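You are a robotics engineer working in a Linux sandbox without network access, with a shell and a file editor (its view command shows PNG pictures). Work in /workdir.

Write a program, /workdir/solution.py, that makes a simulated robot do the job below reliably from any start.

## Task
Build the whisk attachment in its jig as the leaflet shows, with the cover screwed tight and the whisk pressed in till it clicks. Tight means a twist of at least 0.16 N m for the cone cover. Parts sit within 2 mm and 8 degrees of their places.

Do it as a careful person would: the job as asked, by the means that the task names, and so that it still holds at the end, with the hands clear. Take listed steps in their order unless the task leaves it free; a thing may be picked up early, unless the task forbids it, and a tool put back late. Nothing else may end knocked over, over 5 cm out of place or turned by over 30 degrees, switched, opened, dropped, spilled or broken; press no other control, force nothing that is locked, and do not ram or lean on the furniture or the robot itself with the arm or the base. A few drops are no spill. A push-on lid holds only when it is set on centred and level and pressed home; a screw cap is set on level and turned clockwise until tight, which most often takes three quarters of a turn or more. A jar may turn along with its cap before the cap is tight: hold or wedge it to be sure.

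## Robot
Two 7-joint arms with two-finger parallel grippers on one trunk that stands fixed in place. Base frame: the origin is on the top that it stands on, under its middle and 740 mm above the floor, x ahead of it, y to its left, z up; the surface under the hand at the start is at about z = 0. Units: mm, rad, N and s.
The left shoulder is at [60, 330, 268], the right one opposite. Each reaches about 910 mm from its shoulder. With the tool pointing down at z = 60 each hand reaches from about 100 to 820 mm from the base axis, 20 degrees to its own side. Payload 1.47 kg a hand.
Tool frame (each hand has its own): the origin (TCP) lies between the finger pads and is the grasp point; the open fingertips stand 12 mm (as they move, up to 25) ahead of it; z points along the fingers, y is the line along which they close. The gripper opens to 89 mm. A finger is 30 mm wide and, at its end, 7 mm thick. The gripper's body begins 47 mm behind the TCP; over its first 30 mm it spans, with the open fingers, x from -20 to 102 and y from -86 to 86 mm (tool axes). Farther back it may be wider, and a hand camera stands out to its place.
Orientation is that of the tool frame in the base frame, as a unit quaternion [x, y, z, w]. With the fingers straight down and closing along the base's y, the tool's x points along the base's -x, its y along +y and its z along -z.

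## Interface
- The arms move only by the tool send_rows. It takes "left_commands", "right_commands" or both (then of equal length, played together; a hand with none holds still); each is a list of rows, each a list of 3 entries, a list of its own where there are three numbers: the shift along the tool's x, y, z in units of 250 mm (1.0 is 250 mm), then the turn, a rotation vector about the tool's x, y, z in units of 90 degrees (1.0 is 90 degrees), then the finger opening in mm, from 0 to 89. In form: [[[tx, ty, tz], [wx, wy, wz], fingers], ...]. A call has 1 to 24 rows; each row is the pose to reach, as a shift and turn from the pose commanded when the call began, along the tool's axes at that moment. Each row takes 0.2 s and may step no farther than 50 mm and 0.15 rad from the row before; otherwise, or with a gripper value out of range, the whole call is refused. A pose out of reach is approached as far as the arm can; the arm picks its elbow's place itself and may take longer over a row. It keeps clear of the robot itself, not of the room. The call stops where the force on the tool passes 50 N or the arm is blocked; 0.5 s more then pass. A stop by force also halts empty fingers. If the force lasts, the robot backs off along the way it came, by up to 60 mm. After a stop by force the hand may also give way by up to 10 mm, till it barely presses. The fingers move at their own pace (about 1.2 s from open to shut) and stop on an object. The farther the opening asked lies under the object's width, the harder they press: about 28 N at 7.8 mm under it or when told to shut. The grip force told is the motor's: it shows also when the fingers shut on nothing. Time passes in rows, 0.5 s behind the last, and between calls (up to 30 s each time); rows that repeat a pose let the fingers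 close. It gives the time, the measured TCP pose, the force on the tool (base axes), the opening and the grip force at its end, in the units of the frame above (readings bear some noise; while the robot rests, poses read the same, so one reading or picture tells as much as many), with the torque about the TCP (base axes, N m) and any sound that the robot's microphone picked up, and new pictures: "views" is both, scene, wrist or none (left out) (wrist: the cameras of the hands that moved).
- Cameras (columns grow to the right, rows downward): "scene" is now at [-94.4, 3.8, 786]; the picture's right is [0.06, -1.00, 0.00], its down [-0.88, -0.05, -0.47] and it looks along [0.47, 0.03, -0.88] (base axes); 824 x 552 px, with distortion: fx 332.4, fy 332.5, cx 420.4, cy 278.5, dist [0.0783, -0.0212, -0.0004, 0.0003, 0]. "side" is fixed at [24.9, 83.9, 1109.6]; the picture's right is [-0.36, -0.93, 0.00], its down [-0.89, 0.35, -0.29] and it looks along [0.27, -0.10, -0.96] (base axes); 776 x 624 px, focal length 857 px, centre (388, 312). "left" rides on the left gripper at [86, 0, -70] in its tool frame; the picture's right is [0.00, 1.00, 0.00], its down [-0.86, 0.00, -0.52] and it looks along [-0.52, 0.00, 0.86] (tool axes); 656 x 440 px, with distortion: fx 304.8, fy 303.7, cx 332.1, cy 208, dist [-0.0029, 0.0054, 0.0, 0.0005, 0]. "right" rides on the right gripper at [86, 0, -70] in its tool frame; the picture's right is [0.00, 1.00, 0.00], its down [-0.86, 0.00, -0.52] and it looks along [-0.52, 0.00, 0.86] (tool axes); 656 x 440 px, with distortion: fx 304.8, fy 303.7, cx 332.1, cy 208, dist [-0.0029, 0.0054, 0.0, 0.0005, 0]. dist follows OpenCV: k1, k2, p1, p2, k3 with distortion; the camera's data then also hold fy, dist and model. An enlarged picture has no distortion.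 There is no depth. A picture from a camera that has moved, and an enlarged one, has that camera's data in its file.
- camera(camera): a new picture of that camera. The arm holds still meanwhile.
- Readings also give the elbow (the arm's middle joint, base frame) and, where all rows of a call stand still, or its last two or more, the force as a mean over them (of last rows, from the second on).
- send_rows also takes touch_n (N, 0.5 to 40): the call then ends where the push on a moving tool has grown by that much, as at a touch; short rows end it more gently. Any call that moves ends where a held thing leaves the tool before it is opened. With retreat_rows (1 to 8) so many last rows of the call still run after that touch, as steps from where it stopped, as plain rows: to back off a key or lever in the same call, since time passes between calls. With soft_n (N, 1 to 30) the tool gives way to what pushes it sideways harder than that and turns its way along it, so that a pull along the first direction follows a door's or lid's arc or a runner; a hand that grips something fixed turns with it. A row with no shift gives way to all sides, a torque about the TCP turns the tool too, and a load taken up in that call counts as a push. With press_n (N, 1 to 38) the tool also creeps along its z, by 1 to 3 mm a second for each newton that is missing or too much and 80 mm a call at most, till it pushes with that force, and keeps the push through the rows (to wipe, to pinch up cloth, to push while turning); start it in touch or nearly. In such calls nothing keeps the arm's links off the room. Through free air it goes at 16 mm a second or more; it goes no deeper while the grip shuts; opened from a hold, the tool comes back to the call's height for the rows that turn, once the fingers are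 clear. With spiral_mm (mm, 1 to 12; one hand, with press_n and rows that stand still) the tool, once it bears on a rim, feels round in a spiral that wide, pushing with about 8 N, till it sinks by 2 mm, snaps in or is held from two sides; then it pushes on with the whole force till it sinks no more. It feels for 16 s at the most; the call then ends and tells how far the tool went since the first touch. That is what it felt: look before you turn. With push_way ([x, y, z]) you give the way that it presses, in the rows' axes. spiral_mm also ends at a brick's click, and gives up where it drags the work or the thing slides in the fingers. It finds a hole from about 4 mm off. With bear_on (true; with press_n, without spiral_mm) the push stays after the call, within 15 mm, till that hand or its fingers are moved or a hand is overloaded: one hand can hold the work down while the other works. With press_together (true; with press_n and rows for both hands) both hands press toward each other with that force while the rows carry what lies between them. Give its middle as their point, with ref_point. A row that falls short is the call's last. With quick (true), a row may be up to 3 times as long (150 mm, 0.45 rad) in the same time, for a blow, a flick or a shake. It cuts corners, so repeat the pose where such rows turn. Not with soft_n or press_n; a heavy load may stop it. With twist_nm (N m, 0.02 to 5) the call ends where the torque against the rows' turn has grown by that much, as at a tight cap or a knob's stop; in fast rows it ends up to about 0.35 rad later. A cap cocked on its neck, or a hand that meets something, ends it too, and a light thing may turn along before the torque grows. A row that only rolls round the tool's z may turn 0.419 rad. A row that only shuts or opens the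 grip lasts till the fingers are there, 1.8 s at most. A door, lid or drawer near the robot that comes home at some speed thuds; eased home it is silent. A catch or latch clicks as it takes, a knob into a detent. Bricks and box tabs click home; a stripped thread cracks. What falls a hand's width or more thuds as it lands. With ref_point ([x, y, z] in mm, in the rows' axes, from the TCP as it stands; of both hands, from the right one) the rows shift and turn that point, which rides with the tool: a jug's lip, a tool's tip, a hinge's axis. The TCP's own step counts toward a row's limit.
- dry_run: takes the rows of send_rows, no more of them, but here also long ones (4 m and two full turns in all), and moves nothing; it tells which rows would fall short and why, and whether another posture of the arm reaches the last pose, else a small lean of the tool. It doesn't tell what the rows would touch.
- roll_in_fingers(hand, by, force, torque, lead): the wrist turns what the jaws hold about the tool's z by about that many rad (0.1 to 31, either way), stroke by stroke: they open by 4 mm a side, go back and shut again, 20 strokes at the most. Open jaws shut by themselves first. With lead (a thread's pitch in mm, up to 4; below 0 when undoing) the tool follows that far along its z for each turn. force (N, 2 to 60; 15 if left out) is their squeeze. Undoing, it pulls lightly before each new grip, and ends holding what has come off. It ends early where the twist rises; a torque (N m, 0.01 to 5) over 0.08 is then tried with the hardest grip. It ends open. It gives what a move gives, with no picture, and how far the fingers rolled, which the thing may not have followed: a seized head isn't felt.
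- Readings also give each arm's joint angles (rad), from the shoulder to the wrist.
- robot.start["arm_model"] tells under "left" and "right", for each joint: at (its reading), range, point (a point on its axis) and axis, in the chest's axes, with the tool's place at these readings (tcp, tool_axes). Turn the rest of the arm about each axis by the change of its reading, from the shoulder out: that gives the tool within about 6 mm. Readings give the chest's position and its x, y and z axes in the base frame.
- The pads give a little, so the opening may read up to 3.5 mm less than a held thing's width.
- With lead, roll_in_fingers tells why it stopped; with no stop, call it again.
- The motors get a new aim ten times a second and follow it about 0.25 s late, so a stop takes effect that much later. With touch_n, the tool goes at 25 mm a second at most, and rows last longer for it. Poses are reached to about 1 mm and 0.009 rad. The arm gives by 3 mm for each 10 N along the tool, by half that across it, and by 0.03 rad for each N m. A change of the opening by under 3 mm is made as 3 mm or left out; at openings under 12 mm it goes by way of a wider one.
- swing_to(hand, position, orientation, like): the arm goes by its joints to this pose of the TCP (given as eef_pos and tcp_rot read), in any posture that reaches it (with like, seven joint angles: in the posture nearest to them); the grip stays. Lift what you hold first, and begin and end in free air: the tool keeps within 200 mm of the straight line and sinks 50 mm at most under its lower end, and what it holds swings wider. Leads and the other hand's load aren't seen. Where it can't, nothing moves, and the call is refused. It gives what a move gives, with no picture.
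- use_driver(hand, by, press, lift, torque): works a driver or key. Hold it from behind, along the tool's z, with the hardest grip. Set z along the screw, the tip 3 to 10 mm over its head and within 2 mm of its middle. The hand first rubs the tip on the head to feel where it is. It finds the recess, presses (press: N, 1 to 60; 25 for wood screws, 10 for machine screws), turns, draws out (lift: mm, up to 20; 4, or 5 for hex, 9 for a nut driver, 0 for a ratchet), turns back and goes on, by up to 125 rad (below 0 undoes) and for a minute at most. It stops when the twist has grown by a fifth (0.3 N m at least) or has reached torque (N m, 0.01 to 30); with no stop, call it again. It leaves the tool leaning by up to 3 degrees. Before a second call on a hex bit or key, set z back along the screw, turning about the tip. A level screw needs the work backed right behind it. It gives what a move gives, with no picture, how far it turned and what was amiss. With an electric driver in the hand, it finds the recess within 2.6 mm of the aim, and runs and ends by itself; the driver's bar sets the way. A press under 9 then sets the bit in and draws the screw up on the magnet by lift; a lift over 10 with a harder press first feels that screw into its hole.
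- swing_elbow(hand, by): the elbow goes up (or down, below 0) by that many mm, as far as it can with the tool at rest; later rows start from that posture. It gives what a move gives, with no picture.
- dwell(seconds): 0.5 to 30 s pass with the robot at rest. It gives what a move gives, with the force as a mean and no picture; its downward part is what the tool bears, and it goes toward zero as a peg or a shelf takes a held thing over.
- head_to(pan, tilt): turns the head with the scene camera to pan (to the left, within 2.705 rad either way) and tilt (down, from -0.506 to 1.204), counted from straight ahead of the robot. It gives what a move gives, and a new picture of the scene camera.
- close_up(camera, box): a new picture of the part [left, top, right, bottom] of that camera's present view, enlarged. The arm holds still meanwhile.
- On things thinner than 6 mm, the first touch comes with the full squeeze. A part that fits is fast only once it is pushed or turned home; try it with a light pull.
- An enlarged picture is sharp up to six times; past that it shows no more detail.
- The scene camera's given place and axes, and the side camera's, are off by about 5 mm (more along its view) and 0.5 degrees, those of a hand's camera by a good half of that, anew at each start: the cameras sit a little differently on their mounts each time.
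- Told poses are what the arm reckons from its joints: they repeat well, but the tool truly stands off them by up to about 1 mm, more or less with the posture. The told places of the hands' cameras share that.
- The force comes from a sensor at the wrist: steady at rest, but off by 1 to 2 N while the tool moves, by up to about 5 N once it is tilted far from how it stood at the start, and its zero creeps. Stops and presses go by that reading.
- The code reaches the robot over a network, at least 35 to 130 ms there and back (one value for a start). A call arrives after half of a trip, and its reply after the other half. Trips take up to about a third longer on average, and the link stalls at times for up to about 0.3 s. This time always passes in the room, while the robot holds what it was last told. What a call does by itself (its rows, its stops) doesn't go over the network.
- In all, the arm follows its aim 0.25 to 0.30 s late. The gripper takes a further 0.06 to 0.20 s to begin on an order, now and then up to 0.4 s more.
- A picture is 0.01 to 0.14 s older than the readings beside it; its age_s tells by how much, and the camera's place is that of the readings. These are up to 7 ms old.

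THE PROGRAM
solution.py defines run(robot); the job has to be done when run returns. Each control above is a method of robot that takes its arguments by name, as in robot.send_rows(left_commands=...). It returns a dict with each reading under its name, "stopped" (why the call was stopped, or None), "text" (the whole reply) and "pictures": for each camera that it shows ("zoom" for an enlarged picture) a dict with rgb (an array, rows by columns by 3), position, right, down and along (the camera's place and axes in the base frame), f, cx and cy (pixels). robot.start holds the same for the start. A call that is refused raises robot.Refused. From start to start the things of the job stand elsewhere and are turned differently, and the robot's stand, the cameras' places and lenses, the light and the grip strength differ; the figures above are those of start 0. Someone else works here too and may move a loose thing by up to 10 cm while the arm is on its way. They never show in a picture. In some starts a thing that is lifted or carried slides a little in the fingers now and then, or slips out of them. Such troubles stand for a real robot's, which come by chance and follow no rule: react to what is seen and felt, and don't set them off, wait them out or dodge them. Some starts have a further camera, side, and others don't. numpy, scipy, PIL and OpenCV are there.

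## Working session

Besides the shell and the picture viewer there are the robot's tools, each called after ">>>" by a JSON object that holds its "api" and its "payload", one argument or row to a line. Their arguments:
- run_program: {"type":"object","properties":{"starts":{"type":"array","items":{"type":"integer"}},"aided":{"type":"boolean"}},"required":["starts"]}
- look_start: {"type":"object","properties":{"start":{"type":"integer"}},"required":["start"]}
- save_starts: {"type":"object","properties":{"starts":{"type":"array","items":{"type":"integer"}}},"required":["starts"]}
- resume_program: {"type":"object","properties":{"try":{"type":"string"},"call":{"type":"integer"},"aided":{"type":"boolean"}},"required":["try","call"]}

Start 0 reads:
time_s: 0.0
left_eef_pos: [359.4, 155.1, 321.5]
left_tcp_rot: [0.0, 1.0, 0.0, 0.0]
left_wrist_force: [0.0, 0.0, 0.0]
left_wrist_torque: [0.0, 0.0, 0.0]
left_width: 88.9
left_grasp_force: 0.2
left_joint angles: [1.073, -0.504, -0.424, 2.201, -0.202, 1.41, -2.41]
left_elbow: [30.9, 428.1, 547.9]
right_eef_pos: [371.5, -123.4, 305.1]
right_tcp_rot: [0.0, 1.0, 0.0, 0.0]
right_wrist_force: [0.0, 0.0, 0.0]
right_wrist_torque: [0.0, 0.0, 0.0]
right_width: 88.9
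right_grasp_force: 0.2
right_joint angles: [0.937, -0.375, -0.297, 2.173, -0.11, 1.33, -2.454]
right_elbow: [37.0, -388.1, 559.0]
chest position: [-0.1, -0.0, 268.0]
chest axes: [[1.0, 0.0, 0.0], [0.0, 1.0, 0.0], [0.0, 0.0, 1.0]]
head pan, tilt: [0.058, 1.086]
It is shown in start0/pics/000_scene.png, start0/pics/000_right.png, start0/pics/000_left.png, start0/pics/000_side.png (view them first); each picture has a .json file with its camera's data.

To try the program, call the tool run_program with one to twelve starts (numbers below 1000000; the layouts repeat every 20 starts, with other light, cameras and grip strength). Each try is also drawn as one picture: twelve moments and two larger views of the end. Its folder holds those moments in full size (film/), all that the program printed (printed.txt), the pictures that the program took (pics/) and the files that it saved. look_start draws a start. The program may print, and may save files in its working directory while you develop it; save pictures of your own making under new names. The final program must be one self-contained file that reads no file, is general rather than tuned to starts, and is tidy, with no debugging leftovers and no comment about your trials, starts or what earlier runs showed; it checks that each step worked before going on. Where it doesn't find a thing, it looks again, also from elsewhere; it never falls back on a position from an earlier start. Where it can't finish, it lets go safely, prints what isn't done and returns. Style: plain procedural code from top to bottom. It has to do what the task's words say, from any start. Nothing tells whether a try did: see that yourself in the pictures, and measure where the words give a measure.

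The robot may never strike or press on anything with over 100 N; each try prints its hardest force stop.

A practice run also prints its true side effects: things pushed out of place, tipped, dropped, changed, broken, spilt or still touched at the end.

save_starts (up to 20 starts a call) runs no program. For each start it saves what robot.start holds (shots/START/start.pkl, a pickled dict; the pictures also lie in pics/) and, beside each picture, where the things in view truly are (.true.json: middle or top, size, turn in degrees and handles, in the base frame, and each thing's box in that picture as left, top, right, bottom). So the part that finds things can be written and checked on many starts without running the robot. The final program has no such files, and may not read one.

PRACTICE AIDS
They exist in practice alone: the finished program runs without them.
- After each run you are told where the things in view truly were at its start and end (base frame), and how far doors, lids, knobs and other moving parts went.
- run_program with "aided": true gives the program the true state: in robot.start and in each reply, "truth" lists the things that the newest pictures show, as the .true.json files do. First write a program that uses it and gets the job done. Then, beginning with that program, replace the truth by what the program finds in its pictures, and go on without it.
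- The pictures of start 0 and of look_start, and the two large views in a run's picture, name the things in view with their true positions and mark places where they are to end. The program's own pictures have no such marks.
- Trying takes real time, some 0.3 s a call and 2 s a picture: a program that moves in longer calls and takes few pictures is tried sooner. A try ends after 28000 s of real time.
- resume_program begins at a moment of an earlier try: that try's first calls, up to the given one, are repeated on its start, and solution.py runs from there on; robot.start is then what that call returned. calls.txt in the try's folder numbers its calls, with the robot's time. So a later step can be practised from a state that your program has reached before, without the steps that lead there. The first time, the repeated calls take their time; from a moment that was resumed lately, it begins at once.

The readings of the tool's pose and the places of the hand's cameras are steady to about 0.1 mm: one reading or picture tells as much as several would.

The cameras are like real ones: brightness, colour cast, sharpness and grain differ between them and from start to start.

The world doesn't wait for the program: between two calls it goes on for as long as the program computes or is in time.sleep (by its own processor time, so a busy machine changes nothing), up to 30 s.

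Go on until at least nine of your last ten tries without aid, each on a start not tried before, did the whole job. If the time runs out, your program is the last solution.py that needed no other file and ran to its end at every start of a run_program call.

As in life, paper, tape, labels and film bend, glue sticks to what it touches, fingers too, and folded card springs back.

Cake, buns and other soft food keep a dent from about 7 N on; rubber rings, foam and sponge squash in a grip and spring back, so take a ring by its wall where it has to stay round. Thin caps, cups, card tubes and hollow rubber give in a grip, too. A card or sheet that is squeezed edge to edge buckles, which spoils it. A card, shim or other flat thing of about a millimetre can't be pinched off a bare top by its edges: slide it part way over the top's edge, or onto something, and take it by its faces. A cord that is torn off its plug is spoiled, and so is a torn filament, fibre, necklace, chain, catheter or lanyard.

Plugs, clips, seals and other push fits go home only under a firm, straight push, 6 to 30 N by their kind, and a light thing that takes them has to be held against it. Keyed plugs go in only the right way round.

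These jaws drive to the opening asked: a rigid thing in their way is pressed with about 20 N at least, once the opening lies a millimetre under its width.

```bash
cd /workdir; ls -laR . | head -50; nproc; free -g; python3 -c "import sys; print(sys.version)"; pip list 2>/dev/null
```

```text
.:
total 16
drwxr-xr-x  4 agent agent 4096 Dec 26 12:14 .
drwxr-xr-x 22 root  root  4096 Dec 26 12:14 ..
drwxr-xr-x  2 agent agent 4096 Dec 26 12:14 pics
drwxr-xr-x  3 agent agent 4096 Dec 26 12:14 start0

./pics:
total 8
drwxr-xr-x 2 agent agent 4096 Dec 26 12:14 .
drwxr-xr-x 4 agent agent 4096 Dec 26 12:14 ..

./start0:
total 12
drwxr-xr-x 3 agent agent 4096 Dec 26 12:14 .
drwxr-xr-x 4 agent agent 4096 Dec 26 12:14 ..
drwxr-xr-x 2 agent agent 4096 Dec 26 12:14 pics

./start0/pics:
total 2168
drwxr-xr-x 2 agent agent   4096 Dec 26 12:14 .
drwxr-xr-x 3 agent agent   4096 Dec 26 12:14 ..
-rw-r--r-- 1 agent agent    269 Jan  1  1970 000_left.json
-rw-r--r-- 1 agent agent 466083 Jan  1  1970 000_left.png
-rw-r--r-- 1 agent agent    269 Jan  1  1970 000_right.json
-rw-r--r-- 1 agent agent 421415 Jan  1  1970 000_right.png
-rw-r--r-- 1 agent agent    271 Jan  1  1970 000_scene.json
-rw-r--r-- 1 agent agent 664421 Jan  1  1970 000_scene.png
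-rw-r--r-- 1 agent agent    194 Jan  1  1970 000_side.json
-rw-r--r-- 1 agent agent 636879 Jan  1  1970 000_side.png
2
               total        used        free      shared  buff/cache   available
Mem:               3           0           3           0           0           3
Swap:              0           0           0
3.13.15 (main, Aug  5 2026, 12:25:43) [GCC 15.3.0]
```

View /workdir/start0/pics/000_scene.png

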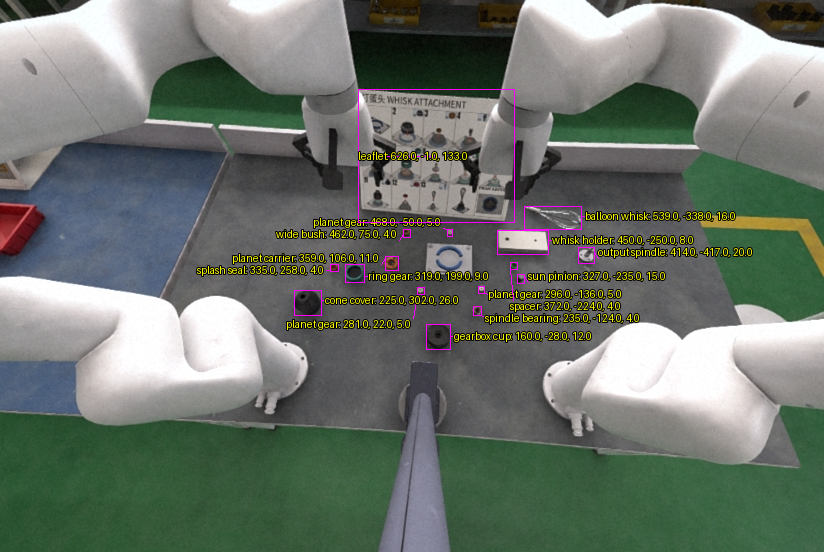

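View /workdir/start0/pics/000_right.png

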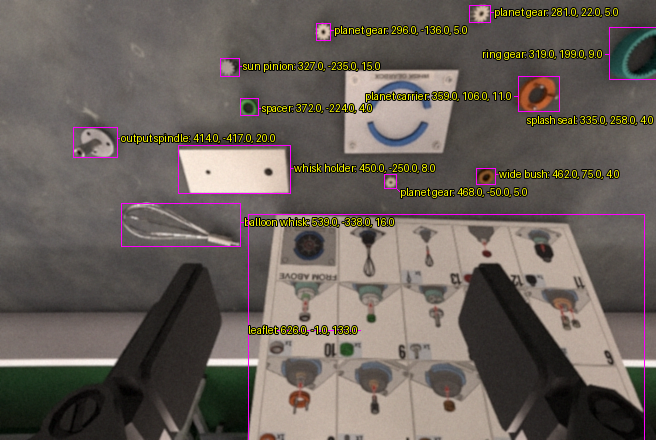

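View /workdir/start0/pics/000_left.png

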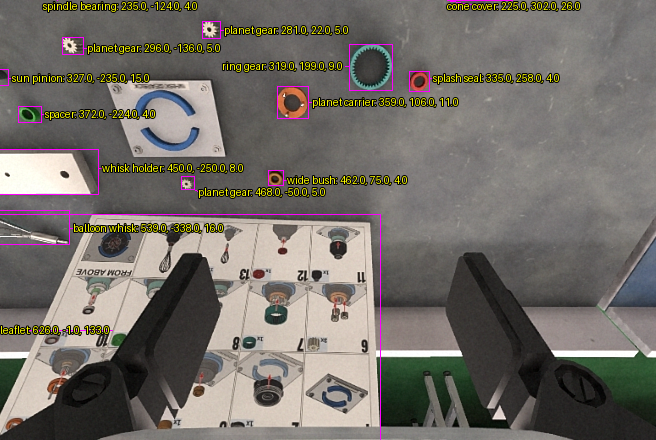

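View /workdir/start0/pics/000_side.png

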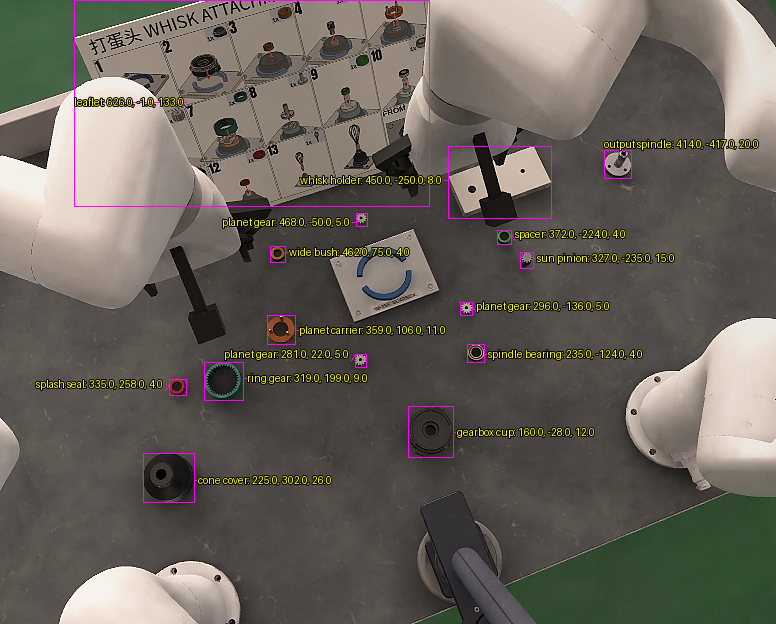

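>>> {"api": "save_starts", "payload": {
  "starts": [0,1,2,3,4,5,6,7,8,9]
}}

```text
shots/0: start.pkl, pics/000_scene.true.json, pics/000_right.true.json, pics/000_left.true.json, pics/000_side.true.json
shots/1: start.pkl, pics/000_scene.true.json, pics/000_right.true.json, pics/000_left.true.json, pics/000_side.true.json
shots/2: start.pkl, pics/000_scene.true.json, pics/000_right.true.json, pics/000_left.true.json, pics/000_side.true.json
shots/3: start.pkl, pics/000_scene.true.json, pics/000_right.true.json, pics/000_left.true.json, pics/000_side.true.json
shots/4: start.pkl, pics/000_scene.true.json, pics/000_right.true.json, pics/000_left.true.json, pics/000_side.true.json
shots/5: start.pkl, pics/000_scene.true.json, pics/000_right.true.json, pics/000_left.true.json, pics/000_side.true.json
shots/6: start.pkl, pics/000_scene.true.json, pics/000_right.true.json, pics/000_left.true.json, pics/000_side.true.json
shots/7: start.pkl, pics/000_scene.true.json, pics/000_right.true.json, pics/000_left.true.json, pics/000_side.true.json
shots/8: start.pkl, pics/000_scene.true.json, pics/000_right.true.json, pics/000_left.true.json, pics/000_side.true.json
shots/9: start.pkl, pics/000_scene.true.json, pics/000_right.true.json, pics/000_left.true.json, pics/000_side.true.json
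```

```bash
cd /workdir; cat start0/pics/*.json; echo; python3 -c "
import numpy, scipy, cv2, PIL
print(numpy.__version__, scipy.__version__, cv2.__version__, PIL.__version__)"; python3 -c "import matplotlib; print(matplotlib.__version__)"; python3 -c "import sklearn"; python3 -c "import torch"; which gcc g++
```

```text
{"position": [273.9, 153.8, 391.5], "right": [-0.0014, 1.0, -0.0015], "down": [0.8552, 0.0019, 0.5183], "along": [0.5183, -0.0005, -0.8552], "f": 304.8, "cx": 332.1, "cy": 208.0, "fy": 303.7, "dist": [-0.0029, 0.0054, 0.0, 0.0005, 0], "model": "radial", "age_s": 0.051}{"position": [286.1, -123.0, 376.3], "right": [-0.0015, 1.0, -0.0006], "down": [0.8556, 0.0016, 0.5177], "along": [0.5177, 0.0002, -0.8556], "f": 304.8, "cx": 332.1, "cy": 208.0, "fy": 303.7, "dist": [-0.0029, 0.0054, 0.0, 0.0005, 0], "model": "radial", "age_s": 0.053}{"position": [-94.4, 3.8, 786.0], "right": [0.0575, -0.9983, 0.0], "down": [-0.8831, -0.0508, -0.4665], "along": [0.4657, 0.0268, -0.8845], "f": 332.4, "cx": 420.4, "cy": 278.5, "fy": 332.5, "dist": [0.0783, -0.0212, -0.0004, 0.0003, 0], "model": "radial", "age_s": 0.04}{"position": [24.9, 83.9, 1109.6], "right": [-0.364, -0.9314, 0.0], "down": [-0.8924, 0.3488, -0.2862], "along": [0.2665, -0.1042, -0.9582], "f": 857.2, "cx": 388.0, "cy": 312.0, "age_s": 0.049}
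2.3.5 1.16.1 4.12.0 12.3.0Traceback (most recent call last):
  File "<string>", line 1, in <module>
    import matplotlib; print(matplotlib.__version__)
    ^^^^^^^^^^^^^^^^^
ModuleNotFoundError: No module named 'matplotlib'
Traceback (most recent call last):
  File "<string>", line 1, in <module>
    import sklearn
ModuleNotFoundError: No module named 'sklearn'
Traceback (most recent call last):
  File "<string>", line 1, in <module>
    import torch
ModuleNotFoundError: No module named 'torch'
which: no gcc in (/usr/local/sbin:/usr/local/bin:/usr/sbin:/usr/bin:/sbin:/bin)
which: no g++ in (/usr/local/sbin:/usr/local/bin:/usr/sbin:/usr/bin:/sbin:/bin)
```

>>> {"api": "save_starts", "payload": {
  "starts": [10,11,12,13,14,15,16,17,18,19]
}}

```text
shots/10: start.pkl, pics/000_scene.true.json, pics/000_right.true.json, pics/000_left.true.json, pics/000_side.true.json
shots/11: start.pkl, pics/000_scene.true.json, pics/000_right.true.json, pics/000_left.true.json, pics/000_side.true.json
shots/12: start.pkl, pics/000_scene.true.json, pics/000_right.true.json, pics/000_left.true.json, pics/000_side.true.json
shots/13: start.pkl, pics/000_scene.true.json, pics/000_right.true.json, pics/000_left.true.json, pics/000_side.true.json
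shots/14: start.pkl, pics/000_scene.true.json, pics/000_right.true.json, pics/000_left.true.json, pics/000_side.true.json
shots/15: start.pkl, pics/000_scene.true.json, pics/000_right.true.json, pics/000_left.true.json, pics/000_side.true.json
shots/16: start.pkl, pics/000_scene.true.json, pics/000_right.true.json, pics/000_left.true.json, pics/000_side.true.json
shots/17: start.pkl, pics/000_scene.true.json, pics/000_right.true.json, pics/000_left.true.json, pics/000_side.true.json
shots/18: start.pkl, pics/000_scene.true.json, pics/000_right.true.json, pics/000_left.true.json, pics/000_side.true.json
shots/19: start.pkl, pics/000_scene.true.json, pics/000_right.true.json, pics/000_left.true.json, pics/000_side.true.json
```

```bash
cd /workdir; ls -R shots/0; cat shots/0/pics/000_scene.true.json; echo; python3 -c "
import pickle
s=pickle.load(open('shots/0/start.pkl','rb'))
for k,v in s.items():
    if k=='pictures':
        for c,p in v.items(): print(c,{a:(b.shape if hasattr(b,'shape') and a=='rgb' else b) for a,b in p.items()})
    else: print(k,':',v)
"
```

```text
shots/0:
pics
start.pkl

shots/0/pics:
000_left.json
000_left.png
000_left.true.json
000_right.json
000_right.png
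000_right.true.json
000_scene.json
000_scene.png
000_scene.true.json
000_side.json
000_side.png
000_side.true.json
{"time_s": 0.0, "things": [{"name": "gearbox cup", "centre": [160.0, -28.0, 12.0], "size": [65.0, 58.0, 24.0], "yaw": -45.0, "tilt": 0, "foot_top_z": [0.0, 24.0], "box": [426, 324, 450, 349]}, {"name": "wide bush", "centre": [462.0, 75.0, 4.0], "size": [20.0, 20.0, 9.0], "yaw": -163.0, "tilt": 0, "foot_top_z": [0.0, 9.0], "box": [403, 229, 410, 237]}, {"name": "sun pinion", "centre": [327.0, -235.0, 15.0], "size": [15.0, 15.0, 29.0], "yaw": -82.0, "tilt": 0, "foot_top_z": [0.0, 29.0], "box": [517, 274, 524, 283]}, {"name": "planet carrier", "centre": [359.0, 106.0, 11.0], "size": [37.0, 37.0, 23.0], "yaw": -119.0, "tilt": 0, "foot_top_z": [0.0, 23.0], "box": [385, 256, 398, 270]}, {"name": "planet gear", "centre": [468.0, -50.0, 5.0], "size": [13.0, 13.0, 10.0], "yaw": -40.0, "tilt": 0, "foot_top_z": [0.0, 10.0], "box": [447, 229, 452, 236]}, {"name": "planet gear", "centre": [296.0, -136.0, 5.0], "size": [13.0, 13.0, 10.0], "yaw": 113.0, "tilt": 0, "foot_top_z": [0.0, 10.0], "box": [478, 286, 484, 293]}, {"name": "planet gear", "centre": [281.0, 22.0, 5.0], "size": [13.0, 13.0, 10.0], "yaw": 93.0, "tilt": 0, "foot_top_z": [0.0, 10.0], "box": [417, 287, 424, 294]}, {"name": "ring gear", "centre": [319.0, 199.0, 9.0], "size": [46.0, 47.0, 18.0], "yaw": -178.0, "tilt": 0, "foot_top_z": [0.0, 18.0], "box": [345, 264, 364, 282]}, {"name": "output spindle", "centre": [414.0, -417.0, 20.0], "size": [37.0, 37.0, 41.0], "yaw": -125.0, "tilt": 0, "foot_top_z": [0.0, 41.0], "box": [578, 247, 594, 263]}, {"name": "spacer", "centre": [372.0, -224.0, 4.0], "size": [18.0, 18.0, 8.0], "yaw": 25.0, "tilt": 0, "foot_top_z": [0.0, 8.0], "box": [510, 262, 517, 269]}, {"name":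 "spindle bearing", "centre": [235.0, -124.0, 4.0], "size": [22.0, 22.0, 8.0], "yaw": -3.0, "tilt": 0, "foot_top_z": [0.0, 8.0], "box": [473, 306, 481, 315]}, {"name": "cone cover", "centre": [225.0, 302.0, 26.0], "size": [59.0, 59.0, 52.0], "yaw": -8.0, "tilt": 0, "foot_top_z": [0.0, 52.0], "box": [294, 290, 321, 315]}, {"name": "splash seal", "centre": [335.0, 258.0, 4.0], "size": [21.0, 21.0, 8.0], "yaw": -2.0, "tilt": 0, "foot_top_z": [0.0, 8.0], "box": [330, 264, 338, 271]}, {"name": "balloon whisk", "centre": [539.0, -338.0, 16.0], "size": [47.0, 47.0, 159.0], "yaw": 64.0, "tilt": 82, "foot_top_z": [-18.0, 51.0], "box": [524, 206, 581, 229]}, {"name": "whisk holder", "centre": [450.0, -250.0, 8.0], "size": [130.0, 60.0, 16.0], "yaw": -90.0, "tilt": 0, "foot_top_z": [0.0, 16.0], "box": [497, 230, 548, 254]}, {"name": "leaflet", "centre": [626.0, -1.0, 133.0], "size": [420.0, 193.0, 265.0], "yaw": -92.0, "tilt": 0, "foot_top_z": [0.0, 265.0], "box": [358, 89, 514, 222]}]}
stopped : None
text : time_s: 0.0
left_eef_pos: [359.4, 155.1, 321.5]
left_tcp_rot: [0.0, 1.0, 0.0, 0.0]
left_wrist_force: [0.0, 0.0, 0.0]
left_wrist_torque: [0.0, 0.0, 0.0]
left_width: 88.9
left_grasp_force: 0.2
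left_joint angles: [1.073, -0.504, -0.424, 2.201, -0.202, 1.41, -2.41]
left_elbow: [30.9, 428.1, 547.9]
right_eef_pos: [371.5, -123.4, 305.1]
right_tcp_rot: [0.0, 1.0, 0.0, 0.0]
right_wrist_force: [0.0, 0.0, 0.0]
right_wrist_torque: [0.0, 0.0, 0.0]
right_width: 88.9
right_grasp_force: 0.2
right_joint angles: [0.937, -0.375, -0.297, 2.173, -0.11, 1.33, -2.454]
right_elbow: [37.0, -388.1, 559.0]
chest position: [-0.1, -0.0, 268.0]
chest axes: [[1.0, 0.0, 0.0], [0.0, 1.0, 0.0], [0.0, 0.0, 1.0]]
head pan, tilt: [0.058, 1.086]
time_s : 0.0
left_eef_pos : [359.4, 155.1, 321.5]
left_tcp_rot : [0.0, 1.0, 0.0, 0.0]
left_wrist_force : [0.0, 0.0, 0.0]
left_wrist_torque : [0.0, 0.0, 0.0]
left_width : 88.9
left_grasp_force : 0.2
left_joint angles : [1.073, -0.504, -0.424, 2.201, -0.202, 1.41, -2.41]
left_elbow : [30.9, 428.1, 547.9]
right_eef_pos : [371.5, -123.4, 305.1]
right_tcp_rot : [0.0, 1.0, 0.0, 0.0]
right_wrist_force : [0.0, 0.0, 0.0]
right_wrist_torque : [0.0, 0.0, 0.0]
right_width : 88.9
right_grasp_force : 0.2
right_joint angles : [0.937, -0.375, -0.297, 2.173, -0.11, 1.33, -2.454]
right_elbow : [37.0, -388.1, 559.0]
chest position : [-0.1, -0.0, 268.0]
chest axes : [[1.0, 0.0, 0.0], [0.0, 1.0, 0.0], [0.0, 0.0, 1.0]]
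head pan, tilt : [0.058, 1.086]
scene {'position': array([-94.4,   3.8, 786. ]), 'right': array([ 0.0575, -0.9983,  0.    ]), 'down': array([-0.8831, -0.0508, -0.4665]), 'along': array([ 0.4657,  0.0268, -0.8845]), 'f': 332.4, 'cx': 420.4, 'cy': 278.5, 'fy': 332.5, 'dist': array([ 0.0783, -0.0212, -0.0004,  0.0003,  0.    ]), 'model': 'radial', 'age_s': 0.04, 'rgb': (552, 824, 3)}
right {'position': array([ 286.1, -123. ,  376.3]), 'right': array([-1.5e-03,  1.0e+00, -6.0e-04]), 'down': array([0.8556, 0.0016, 0.5177]), 'along': array([ 5.177e-01,  2.000e-04, -8.556e-01]), 'f': 304.8, 'cx': 332.1, 'cy': 208.0, 'fy': 303.7, 'dist': array([-0.0029,  0.0054,  0.    ,  0.0005,  0.    ]), 'model': 'radial', 'age_s': 0.053, 'rgb': (440, 656, 3)}
left {'position': array([273.9, 153.8, 391.5]), 'right': array([-0.0014,  1.    , -0.0015]), 'down': array([0.8552, 0.0019, 0.5183]), 'along': array([ 5.183e-01, -5.000e-04, -8.552e-01]), 'f': 304.8, 'cx': 332.1, 'cy': 208.0, 'fy': 303.7, 'dist': array([-0.0029,  0.0054,  0.    ,  0.0005,  0.    ]), 'model': 'radial', 'age_s': 0.051, 'rgb': (440, 656, 3)}
side {'position': array([  24.9,   83.9, 1109.6]), 'right': array([-0.364 , -0.9314,  0.    ]), 'down': array([-0.8924,  0.3488, -0.2862]), 'along': array([ 0.2665, -0.1042, -0.9582]), 'f': 857.2, 'cx': 388.0, 'cy': 312.0, 'age_s': 0.049, 'rgb': (624, 776, 3)}
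arm_model : {'left': {'at': [1.07425, -0.50457, -0.42446, 2.20016, -0.20263, 1.41023, -2.411], 'range': [[-3.05433, 3.05433], [-2.02458, 2.05949], [-3.05433, 3.05433], [-0.05236, 3.15905], [-3.05433, 3.05433], [-1.65806, 3.10669], [-3.05433, 3.05433]], 'point': [[60.0, 330.0, 0.0], [60.0, 330.0, 0.0], [-7.5, 454.5, 256.5], [31.5, 428.0, 279.6], [302.8, 206.1, 300.1], [302.8, 206.1, 300.1], [359.5, 155.3, 203.1]], 'axis': [[0.0, 0.0, -1.0], [0.8792, 0.4765, 0.0], [0.2304, -0.4251, -0.8754], [0.6294, 0.7511, -0.1991], [-0.7355, 0.6585, 0.1591], [0.667, 0.7451, -0.0004], [-0.0002, 0.0008, 1.0]], 'slides': [False, False, False, False, False, False, False], 'tcp': [359.5, 155.2, 53.3], 'tool_axes': [[-1.0, -0.0005, -0.0002], [-0.0005, 1.0, -0.0008], [0.0002, -0.0008, -1.0]]}, 'right': {'at': [0.93794, -0.3749, -0.29583, 2.17363, -0.10943, 1.32959, -2.45411], 'range': [[-3.05433, 3.05433], [-2.02458, 2.05949], [-3.05433, 3.05433], [-0.05236, 3.15905], [-3.05433, 3.05433], [-1.65806, 3.10669], [-3.05433, 3.05433]], 'point': [[60.0, -330.0, 0.0], [60.0, -330.0, 0.0], [-3.5, -416.5, 272.7], [36.5, -387.9, 291.1], [313.1, -171.6, 284.0], [313.1, -171.6, 284.0], [371.7, -123.3, 186.9]], 'axis': [[0.0, 0.0, 1.0], [-0.8063, 0.5915, 0.0], [-0.2166, -0.2952, 0.9306], [-0.6108, 0.7846, 0.1068], [0.7501, 0.6165, -0.2392], [-0.6348, 0.7727, 0.0007], [-0.0008, 0.0003, -1.0]], 'slides': [False, False, False, False, False, False, False], 'tcp': [371.6, -123.3, 37.1], 'tool_axes': [[-1.0, -0.0003, 0.0008], [-0.0003, 1.0, 0.0003], [-0.0008, 0.0003, -1.0]]}}
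```

```bash
cd /workdir; mkdir -p dev tmp; cat > dev/overview.py <<'E'
import pickle, json, numpy as np, cv2, glob
ims=[]
for s in range(20):
    st=pickle.load(open(f'shots/{s}/start.pkl','rb'))
    print('==',s,list(st['pictures']), st['left_eef_pos'],st['right_eef_pos'],st['left_tcp_rot'],st['chest position'],st['head pan, tilt'])
    for c,p in st['pictures'].items(): print('   ',c,p['rgb'].shape,p['f'],p['position'],p.get('dist'),p.get('model'))
    im=st['pictures']['scene']['rgb']
    ims.append(cv2.resize(im,(640,430))[:,:,::-1])
for k in range(0,20,6):
    g=ims[k:k+6]
    while len(g)<6: g.append(np.zeros_like(ims[0]))
    cv2.imwrite(f'tmp/ov{k//6}.png',np.vstack([np.hstack(g[:3]),np.hstack(g[3:])]))
E
python3 dev/overview.py
```

```text
== 0 ['scene', 'right', 'left', 'side'] [359.4, 155.1, 321.5] [371.5, -123.4, 305.1] [0.0, 1.0, 0.0, 0.0] [-0.1, -0.0, 268.0] [0.058, 1.086]
    scene (552, 824, 3) 332.4 [-94.4   3.8 786. ] [ 0.0783 -0.0212 -0.0004  0.0003  0.    ] radial
    right (440, 656, 3) 304.8 [ 286.1 -123.   376.3] [-0.0029  0.0054  0.      0.0005  0.    ] radial
    left (440, 656, 3) 304.8 [273.9 153.8 391.5] [-0.0029  0.0054  0.      0.0005  0.    ] radial
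    side (624, 776, 3) 857.2 [  24.9   83.9 1109.6] None None
== 1 ['scene', 'right', 'left', 'side'] [445.1, 406.3, 295.2] [462.0, 18.7, 301.2] [0.0, 1.0, 0.0, 0.0] [-0.0, 0.2, 267.8] [0.161, 1.072]
    scene (552, 824, 3) 397.0 [-94.1  10.5 786.8] [ 0.0783 -0.0212 -0.0004  0.0003  0.    ] radial
    right (440, 656, 3) 304.8 [376.8  19.  372.1] [-0.0029  0.0054  0.      0.0005  0.    ] radial
    left (440, 656, 3) 304.8 [359.5 404.9 365.5] [-0.0029  0.0054  0.      0.0005  0.    ] radial
    side (624, 776, 3) 689.8 [ 81.4  67.7 949. ] None None
== 2 ['scene', 'right', 'left', 'side'] [437.1, 468.3, 243.1] [570.6, -27.1, 238.6] [0.0, 1.0, 0.0, -0.001] [-0.0, -0.0, 268.1] [0.089, 1.096]
    scene (552, 824, 3) 320.2 [-95.3   5.7 785.2] [ 0.0783 -0.0212 -0.0004  0.0003  0.    ] radial
    right (440, 656, 3) 304.8 [484.  -27.5 309.7] [-0.0029  0.0054  0.      0.0005  0.    ] radial
    left (440, 656, 3) 304.8 [350.3 469.  313.4] [-0.0029  0.0054  0.      0.0005  0.    ] radial
    side (624, 776, 3) 694.3 [  72.5   25.9 1029.3] None None
== 3 ['scene', 'right', 'left', 'side'] [416.3, 202.0, 245.5] [443.1, -133.7, 274.3] [-0.001, 1.0, 0.0, 0.0] [-0.1, -0.1, 267.9] [-0.15, 1.072]
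    scene (552, 824, 3) 316.8 [-94.   -9.9 786.8] [ 0.0783 -0.0212 -0.0004  0.0003  0.    ] radial
    right (440, 656, 3) 304.8 [ 356.5 -134.7  345.6] [-0.0029  0.0054  0.      0.0005  0.    ] radial
    left (440, 656, 3) 304.8 [328.7 202.8 315.7] [-0.0029  0.0054  0.      0.0005  0.    ] radial
    side (624, 776, 3) 820.4 [ 150.1  -97.2 1008.7] None None
== 4 ['scene', 'right', 'left', 'side'] [445.2, 295.7, 274.2] [429.8, -172.5, 284.8] [-0.001, 1.0, 0.0, 0.001] [-0.0, -0.0, 267.9] [-0.031, 1.103]
    scene (552, 824, 3) 313.2 [-95.6  -2.1 784.8] [ 0.0783 -0.0212 -0.0004  0.0003  0.    ] radial
    right (440, 656, 3) 304.8 [ 343.8 -171.9  355.6] [-0.0029  0.0054  0.      0.0005  0.    ] radial
    left (440, 656, 3) 304.8 [359.5 294.6 344.2] [-0.0029  0.0054  0.      0.0005  0.    ] radial
    side (624, 776, 3) 717.2 [  56.5  321.2 1029.5] None None
== 5 ['scene', 'right', 'left', 'side'] [388.6, -47.4, 288.3] [391.5, -507.5, 296.0] [0.0, 1.0, 0.0, 0.001] [-0.1, 0.0, 267.9] [-0.257, 1.056]
    scene (552, 824, 3) 360.7 [-94.5 -17.1 787.9] [ 0.0783 -0.0212 -0.0004  0.0003  0.    ] radial
    right (440, 656, 3) 304.8 [ 305.2 -508.   367. ] [-0.0029  0.0054  0.      0.0005  0.    ] radial
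    left (440, 656, 3) 304.8 [301.  -47.6 358. ] [-0.0029  0.0054  0.      0.0005  0.    ] radial
    side (624, 776, 3) 652.3 [ 274.2 -413.5 1093.7] None None
== 6 ['scene', 'right', 'left', 'side'] [456.2, 79.1, 240.8] [385.0, -258.1, 310.9] [0.0, 1.0, 0.001, 0.001] [0.1, 0.0, 267.9] [-0.066, 1.091]
    scene (552, 824, 3) 389.1 [-94.7  -4.4 785.7] [ 0.0783 -0.0212 -0.0004  0.0003  0.    ] radial
    right (440, 656, 3) 304.8 [ 298.2 -258.3  381.9] [-0.0029  0.0054  0.      0.0005  0.    ] radial
    left (440, 656, 3) 304.8 [369.   80.4 310.7] [-0.0029  0.0054  0.      0.0005  0.    ] radial
    side (624, 776, 3) 666.6 [  13.1  -83.5 1055. ] None None
== 7 ['scene', 'right', 'left', 'side'] [427.0, 179.0, 301.6] [427.9, -177.0, 301.0] [-0.001, 1.0, 0.0, 0.0] [-0.0, 0.1, 267.9] [-0.08, 1.138]
    scene (552, 824, 3) 364.8 [-98.3  -5.1 782.6] [ 0.0783 -0.0212 -0.0004  0.0003  0.    ] radial
    right (440, 656, 3) 304.8 [ 341.8 -176.5  372. ] [-0.0029  0.0054  0.      0.0005  0.    ] radial
    left (440, 656, 3) 304.8 [341.5 177.8 371.8] [-0.0029  0.0054  0.      0.0005  0.    ] radial
    side (624, 776, 3) 755.1 [ -34.7  172.7 1058.8] None None
== 8 ['scene', 'right', 'left', 'side'] [441.5, 343.1, 251.7] [459.0, -59.7, 245.3] [0.0, 1.0, 0.0, 0.0] [-0.1, 0.0, 268.2] [0.016, 1.101]
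    scene (552, 824, 3) 313.9 [-95.3   1.  784.9] [ 0.0783 -0.0212 -0.0004  0.0003  0.    ] radial
    right (440, 656, 3) 304.8 [373.  -59.4 316.3] [-0.0029  0.0054  0.      0.0005  0.    ] radial
    left (440, 656, 3) 304.8 [356.6 342.4 322.1] [-0.0029  0.0054  0.      0.0005  0.    ] radial
    side (624, 776, 3) 763.4 [-156.2  -39.4 1085.6] None None
== 9 ['scene', 'right', 'left', 'side'] [459.9, 50.7, 251.0] [463.2, -352.9, 278.7] [0.0, 1.0, 0.0, 0.0] [-0.1, 0.1, 268.0] [-0.337, 1.005]
    scene (552, 824, 3) 374.7 [-92.8 -23.6 791.4] [ 0.0783 -0.0212 -0.0004  0.0003  0.    ] radial
    right (440, 656, 3) 304.8 [ 376.6 -353.8  349.7] [-0.0029  0.0054  0.      0.0005  0.    ] radial
    left (440, 656, 3) 304.8 [372.4  51.2 321.3] [-0.0029  0.0054  0.      0.0005  0.    ] radial
    side (624, 776, 3) 693.2 [   1.1 -115.5  976. ] None None
== 10 ['scene', 'right', 'left', 'side'] [445.8, 459.4, 271.1] [389.6, -43.9, 338.4] [0.001, 1.0, 0.0, 0.0] [0.2, 0.0, 268.0] [0.04, 1.096]
    scene (552, 824, 3) 419.6 [-95.    2.6 785.2] [ 0.0783 -0.0212 -0.0004  0.0003  0.    ] radial
    right (440, 656, 3) 304.8 [302.6 -44.  409.4] [-0.0029  0.0054  0.      0.0005  0.    ] radial
    left (440, 656, 3) 304.8 [358.4 460.4 341.4] [-0.0029  0.0054  0.      0.0005  0.    ] radial
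    side (624, 776, 3) 857.2 [  36.4  151.5 1062.4] None None
== 11 ['scene', 'right', 'left', 'side'] [396.6, 239.6, 334.2] [448.9, -114.0, 272.2] [-0.001, 1.0, 0.001, 0.001] [-0.2, 0.0, 267.9] [0.232, 1.105]
    scene (552, 824, 3) 318.8 [-97.4  14.8 784.6] [ 0.0783 -0.0212 -0.0004  0.0003  0.    ] radial
    right (440, 656, 3) 304.8 [ 362.1 -113.8  343.2] [-0.0029  0.0054  0.      0.0005  0.    ] radial
    left (440, 656, 3) 304.8 [310.6 241.  404.4] [-0.0029  0.0054  0.      0.0005  0.    ] radial
    side (624, 776, 3) 839.1 [147.6  57.5 988.4] None None
== 12 ['scene', 'right', 'left', 'side'] [388.5, 50.1, 306.0] [396.4, -238.8, 308.2] [-0.001, 1.0, 0.0, 0.0] [-0.1, -0.1, 268.0] [-0.26, 1.105]
    scene (552, 824, 3) 423.7 [-97.8 -16.6 784.7] [ 0.0783 -0.0212 -0.0004  0.0003  0.    ] radial
    right (440, 656, 3) 304.8 [ 310.  -237.9  379.4] [-0.0029  0.0054  0.      0.0005  0.    ] radial
    left (440, 656, 3) 304.8 [303.9  49.7 376.3] [-0.0029  0.0054  0.      0.0005  0.    ] radial
    side (624, 776, 3) 769.4 [-63.8 -59.4 981.5] None None
== 13 ['scene', 'right', 'left', 'side'] [425.1, 183.9, 250.4] [461.1, -225.1, 262.9] [-0.001, 1.0, 0.0, 0.0] [0.1, 0.0, 268.0] [0.099, 1.127]
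    scene (552, 824, 3) 374.0 [-97.6   6.2 783.2] [ 0.0783 -0.0212 -0.0004  0.0003  0.    ] radial
    right (440, 656, 3) 304.8 [ 374.9 -225.9  333.7] [-0.0029  0.0054  0.      0.0005  0.    ] radial
    left (440, 656, 3) 304.8 [337.5 183.4 320.5] [-0.0029  0.0054  0.      0.0005  0.    ] radial
    side (624, 776, 3) 713.5 [  85.8 -209.2  997.5] None None
== 14 ['scene', 'right', 'left', 'side'] [427.2, 357.9, 295.7] [389.7, -40.5, 307.6] [0.0, 1.0, 0.0, 0.0] [0.0, -0.0, 267.9] [0.148, 1.147]
    scene (552, 824, 3) 360.4 [-99.4   9.1 782. ] [ 0.0783 -0.0212 -0.0004  0.0003  0.    ] radial
    right (440, 656, 3) 304.8 [302.5 -41.  378.9] [-0.0029  0.0054  0.      0.0005  0.    ] radial
    left (440, 656, 3) 304.8 [341.  359.1 366. ] [-0.0029  0.0054  0.      0.0005  0.    ] radial
    side (624, 776, 3) 723.5 [  13.2  -54.3 1025.4] None None
== 15 ['scene', 'right', 'left', 'side'] [472.9, 361.5, 262.2] [382.4, -85.3, 285.0] [0.0, 1.0, 0.0, 0.0] [0.2, -0.0, 268.2] [-0.068, 1.075]
    scene (552, 824, 3) 406.5 [-93.6  -4.5 786.7] [ 0.0783 -0.0212 -0.0004  0.0003  0.    ] radial
    right (440, 656, 3) 304.8 [296.9 -86.1 356.1] [-0.0029  0.0054  0.      0.0005  0.    ] radial
    left (440, 656, 3) 304.8 [385.3 360.9 332.6] [-0.0029  0.0054  0.      0.0005  0.    ] radial
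    side (624, 776, 3) 706.3 [  72.6   77.5 1142.2] None None
== 16 ['scene', 'right', 'left', 'side'] [399.6, 233.5, 313.8] [367.6, -134.6, 316.9] [0.0, 1.0, 0.0, 0.0] [-0.1, -0.0, 268.0] [0.042, 1.131]
    scene (552, 824, 3) 310.1 [-97.6   2.5 783. ] [ 0.0783 -0.0212 -0.0004  0.0003  0.    ] radial
    right (440, 656, 3) 304.8 [ 281.1 -134.1  387.8] [-0.0029  0.0054  0.      0.0005  0.    ] radial
    left (440, 656, 3) 304.8 [314.2 233.7 384.1] [-0.0029  0.0054  0.      0.0005  0.    ] radial
    side (624, 776, 3) 794.7 [  50.1  126.9 1057.6] None None
== 17 ['scene', 'right', 'left', 'side'] [447.9, 314.9, 240.5] [387.4, -56.2, 326.7] [0.001, 1.0, 0.0, 0.0] [0.1, 0.0, 268.0] [-0.077, 1.148]
    scene (552, 824, 3) 305.0 [-98.8  -4.7 781.6] [ 0.0783 -0.0212 -0.0004  0.0003  0.    ] radial
    right (440, 656, 3) 304.8 [302.1 -56.1 397.5] [-0.0029  0.0054  0.      0.0005  0.    ] radial
    left (440, 656, 3) 304.8 [362.  314.  310.8] [-0.0029  0.0054  0.      0.0005  0.    ] radial
    side (624, 776, 3) 678.0 [ 846.5 -152.6  759.8] None None
== 18 ['scene', 'right', 'left', 'side'] [436.1, 227.6, 321.7] [430.6, -169.3, 252.9] [0.0, 1.0, 0.0, -0.001] [-0.0, 0.1, 268.0] [-0.209, 1.04]
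    scene (552, 824, 3) 303.6 [-92.7 -14.4 789. ] [ 0.0783 -0.0212 -0.0004  0.0003  0.    ] radial
    right (440, 656, 3) 304.8 [ 344.7 -168.5  324.1] [-0.0029  0.0054  0.      0.0005  0.    ] radial
    left (440, 656, 3) 304.8 [351.3 226.9 392.3] [-0.0029  0.0054  0.      0.0005  0.    ] radial
    side (624, 776, 3) 763.8 [  52.   -32.  1067.4] None None
== 19 ['scene', 'right', 'left', 'side'] [397.1, 237.2, 330.0] [380.7, -93.5, 340.1] [0.001, 1.0, 0.001, -0.001] [0.0, -0.2, 267.9] [-0.009, 1.093]
    scene (552, 824, 3) 351.1 [-9.480e+01 -5.000e-01  7.855e+02] [ 0.0783 -0.0212 -0.0004  0.0003  0.    ] radial
    right (440, 656, 3) 304.8 [294.9 -92.8 411.4] [-0.0029  0.0054  0.      0.0005  0.    ] radial
    left (440, 656, 3) 304.8 [311.8 236.2 400.3] [-0.0029  0.0054  0.      0.0005  0.    ] radial
    side (624, 776, 3) 757.0 [ 80.   94.  982.3] None None
```

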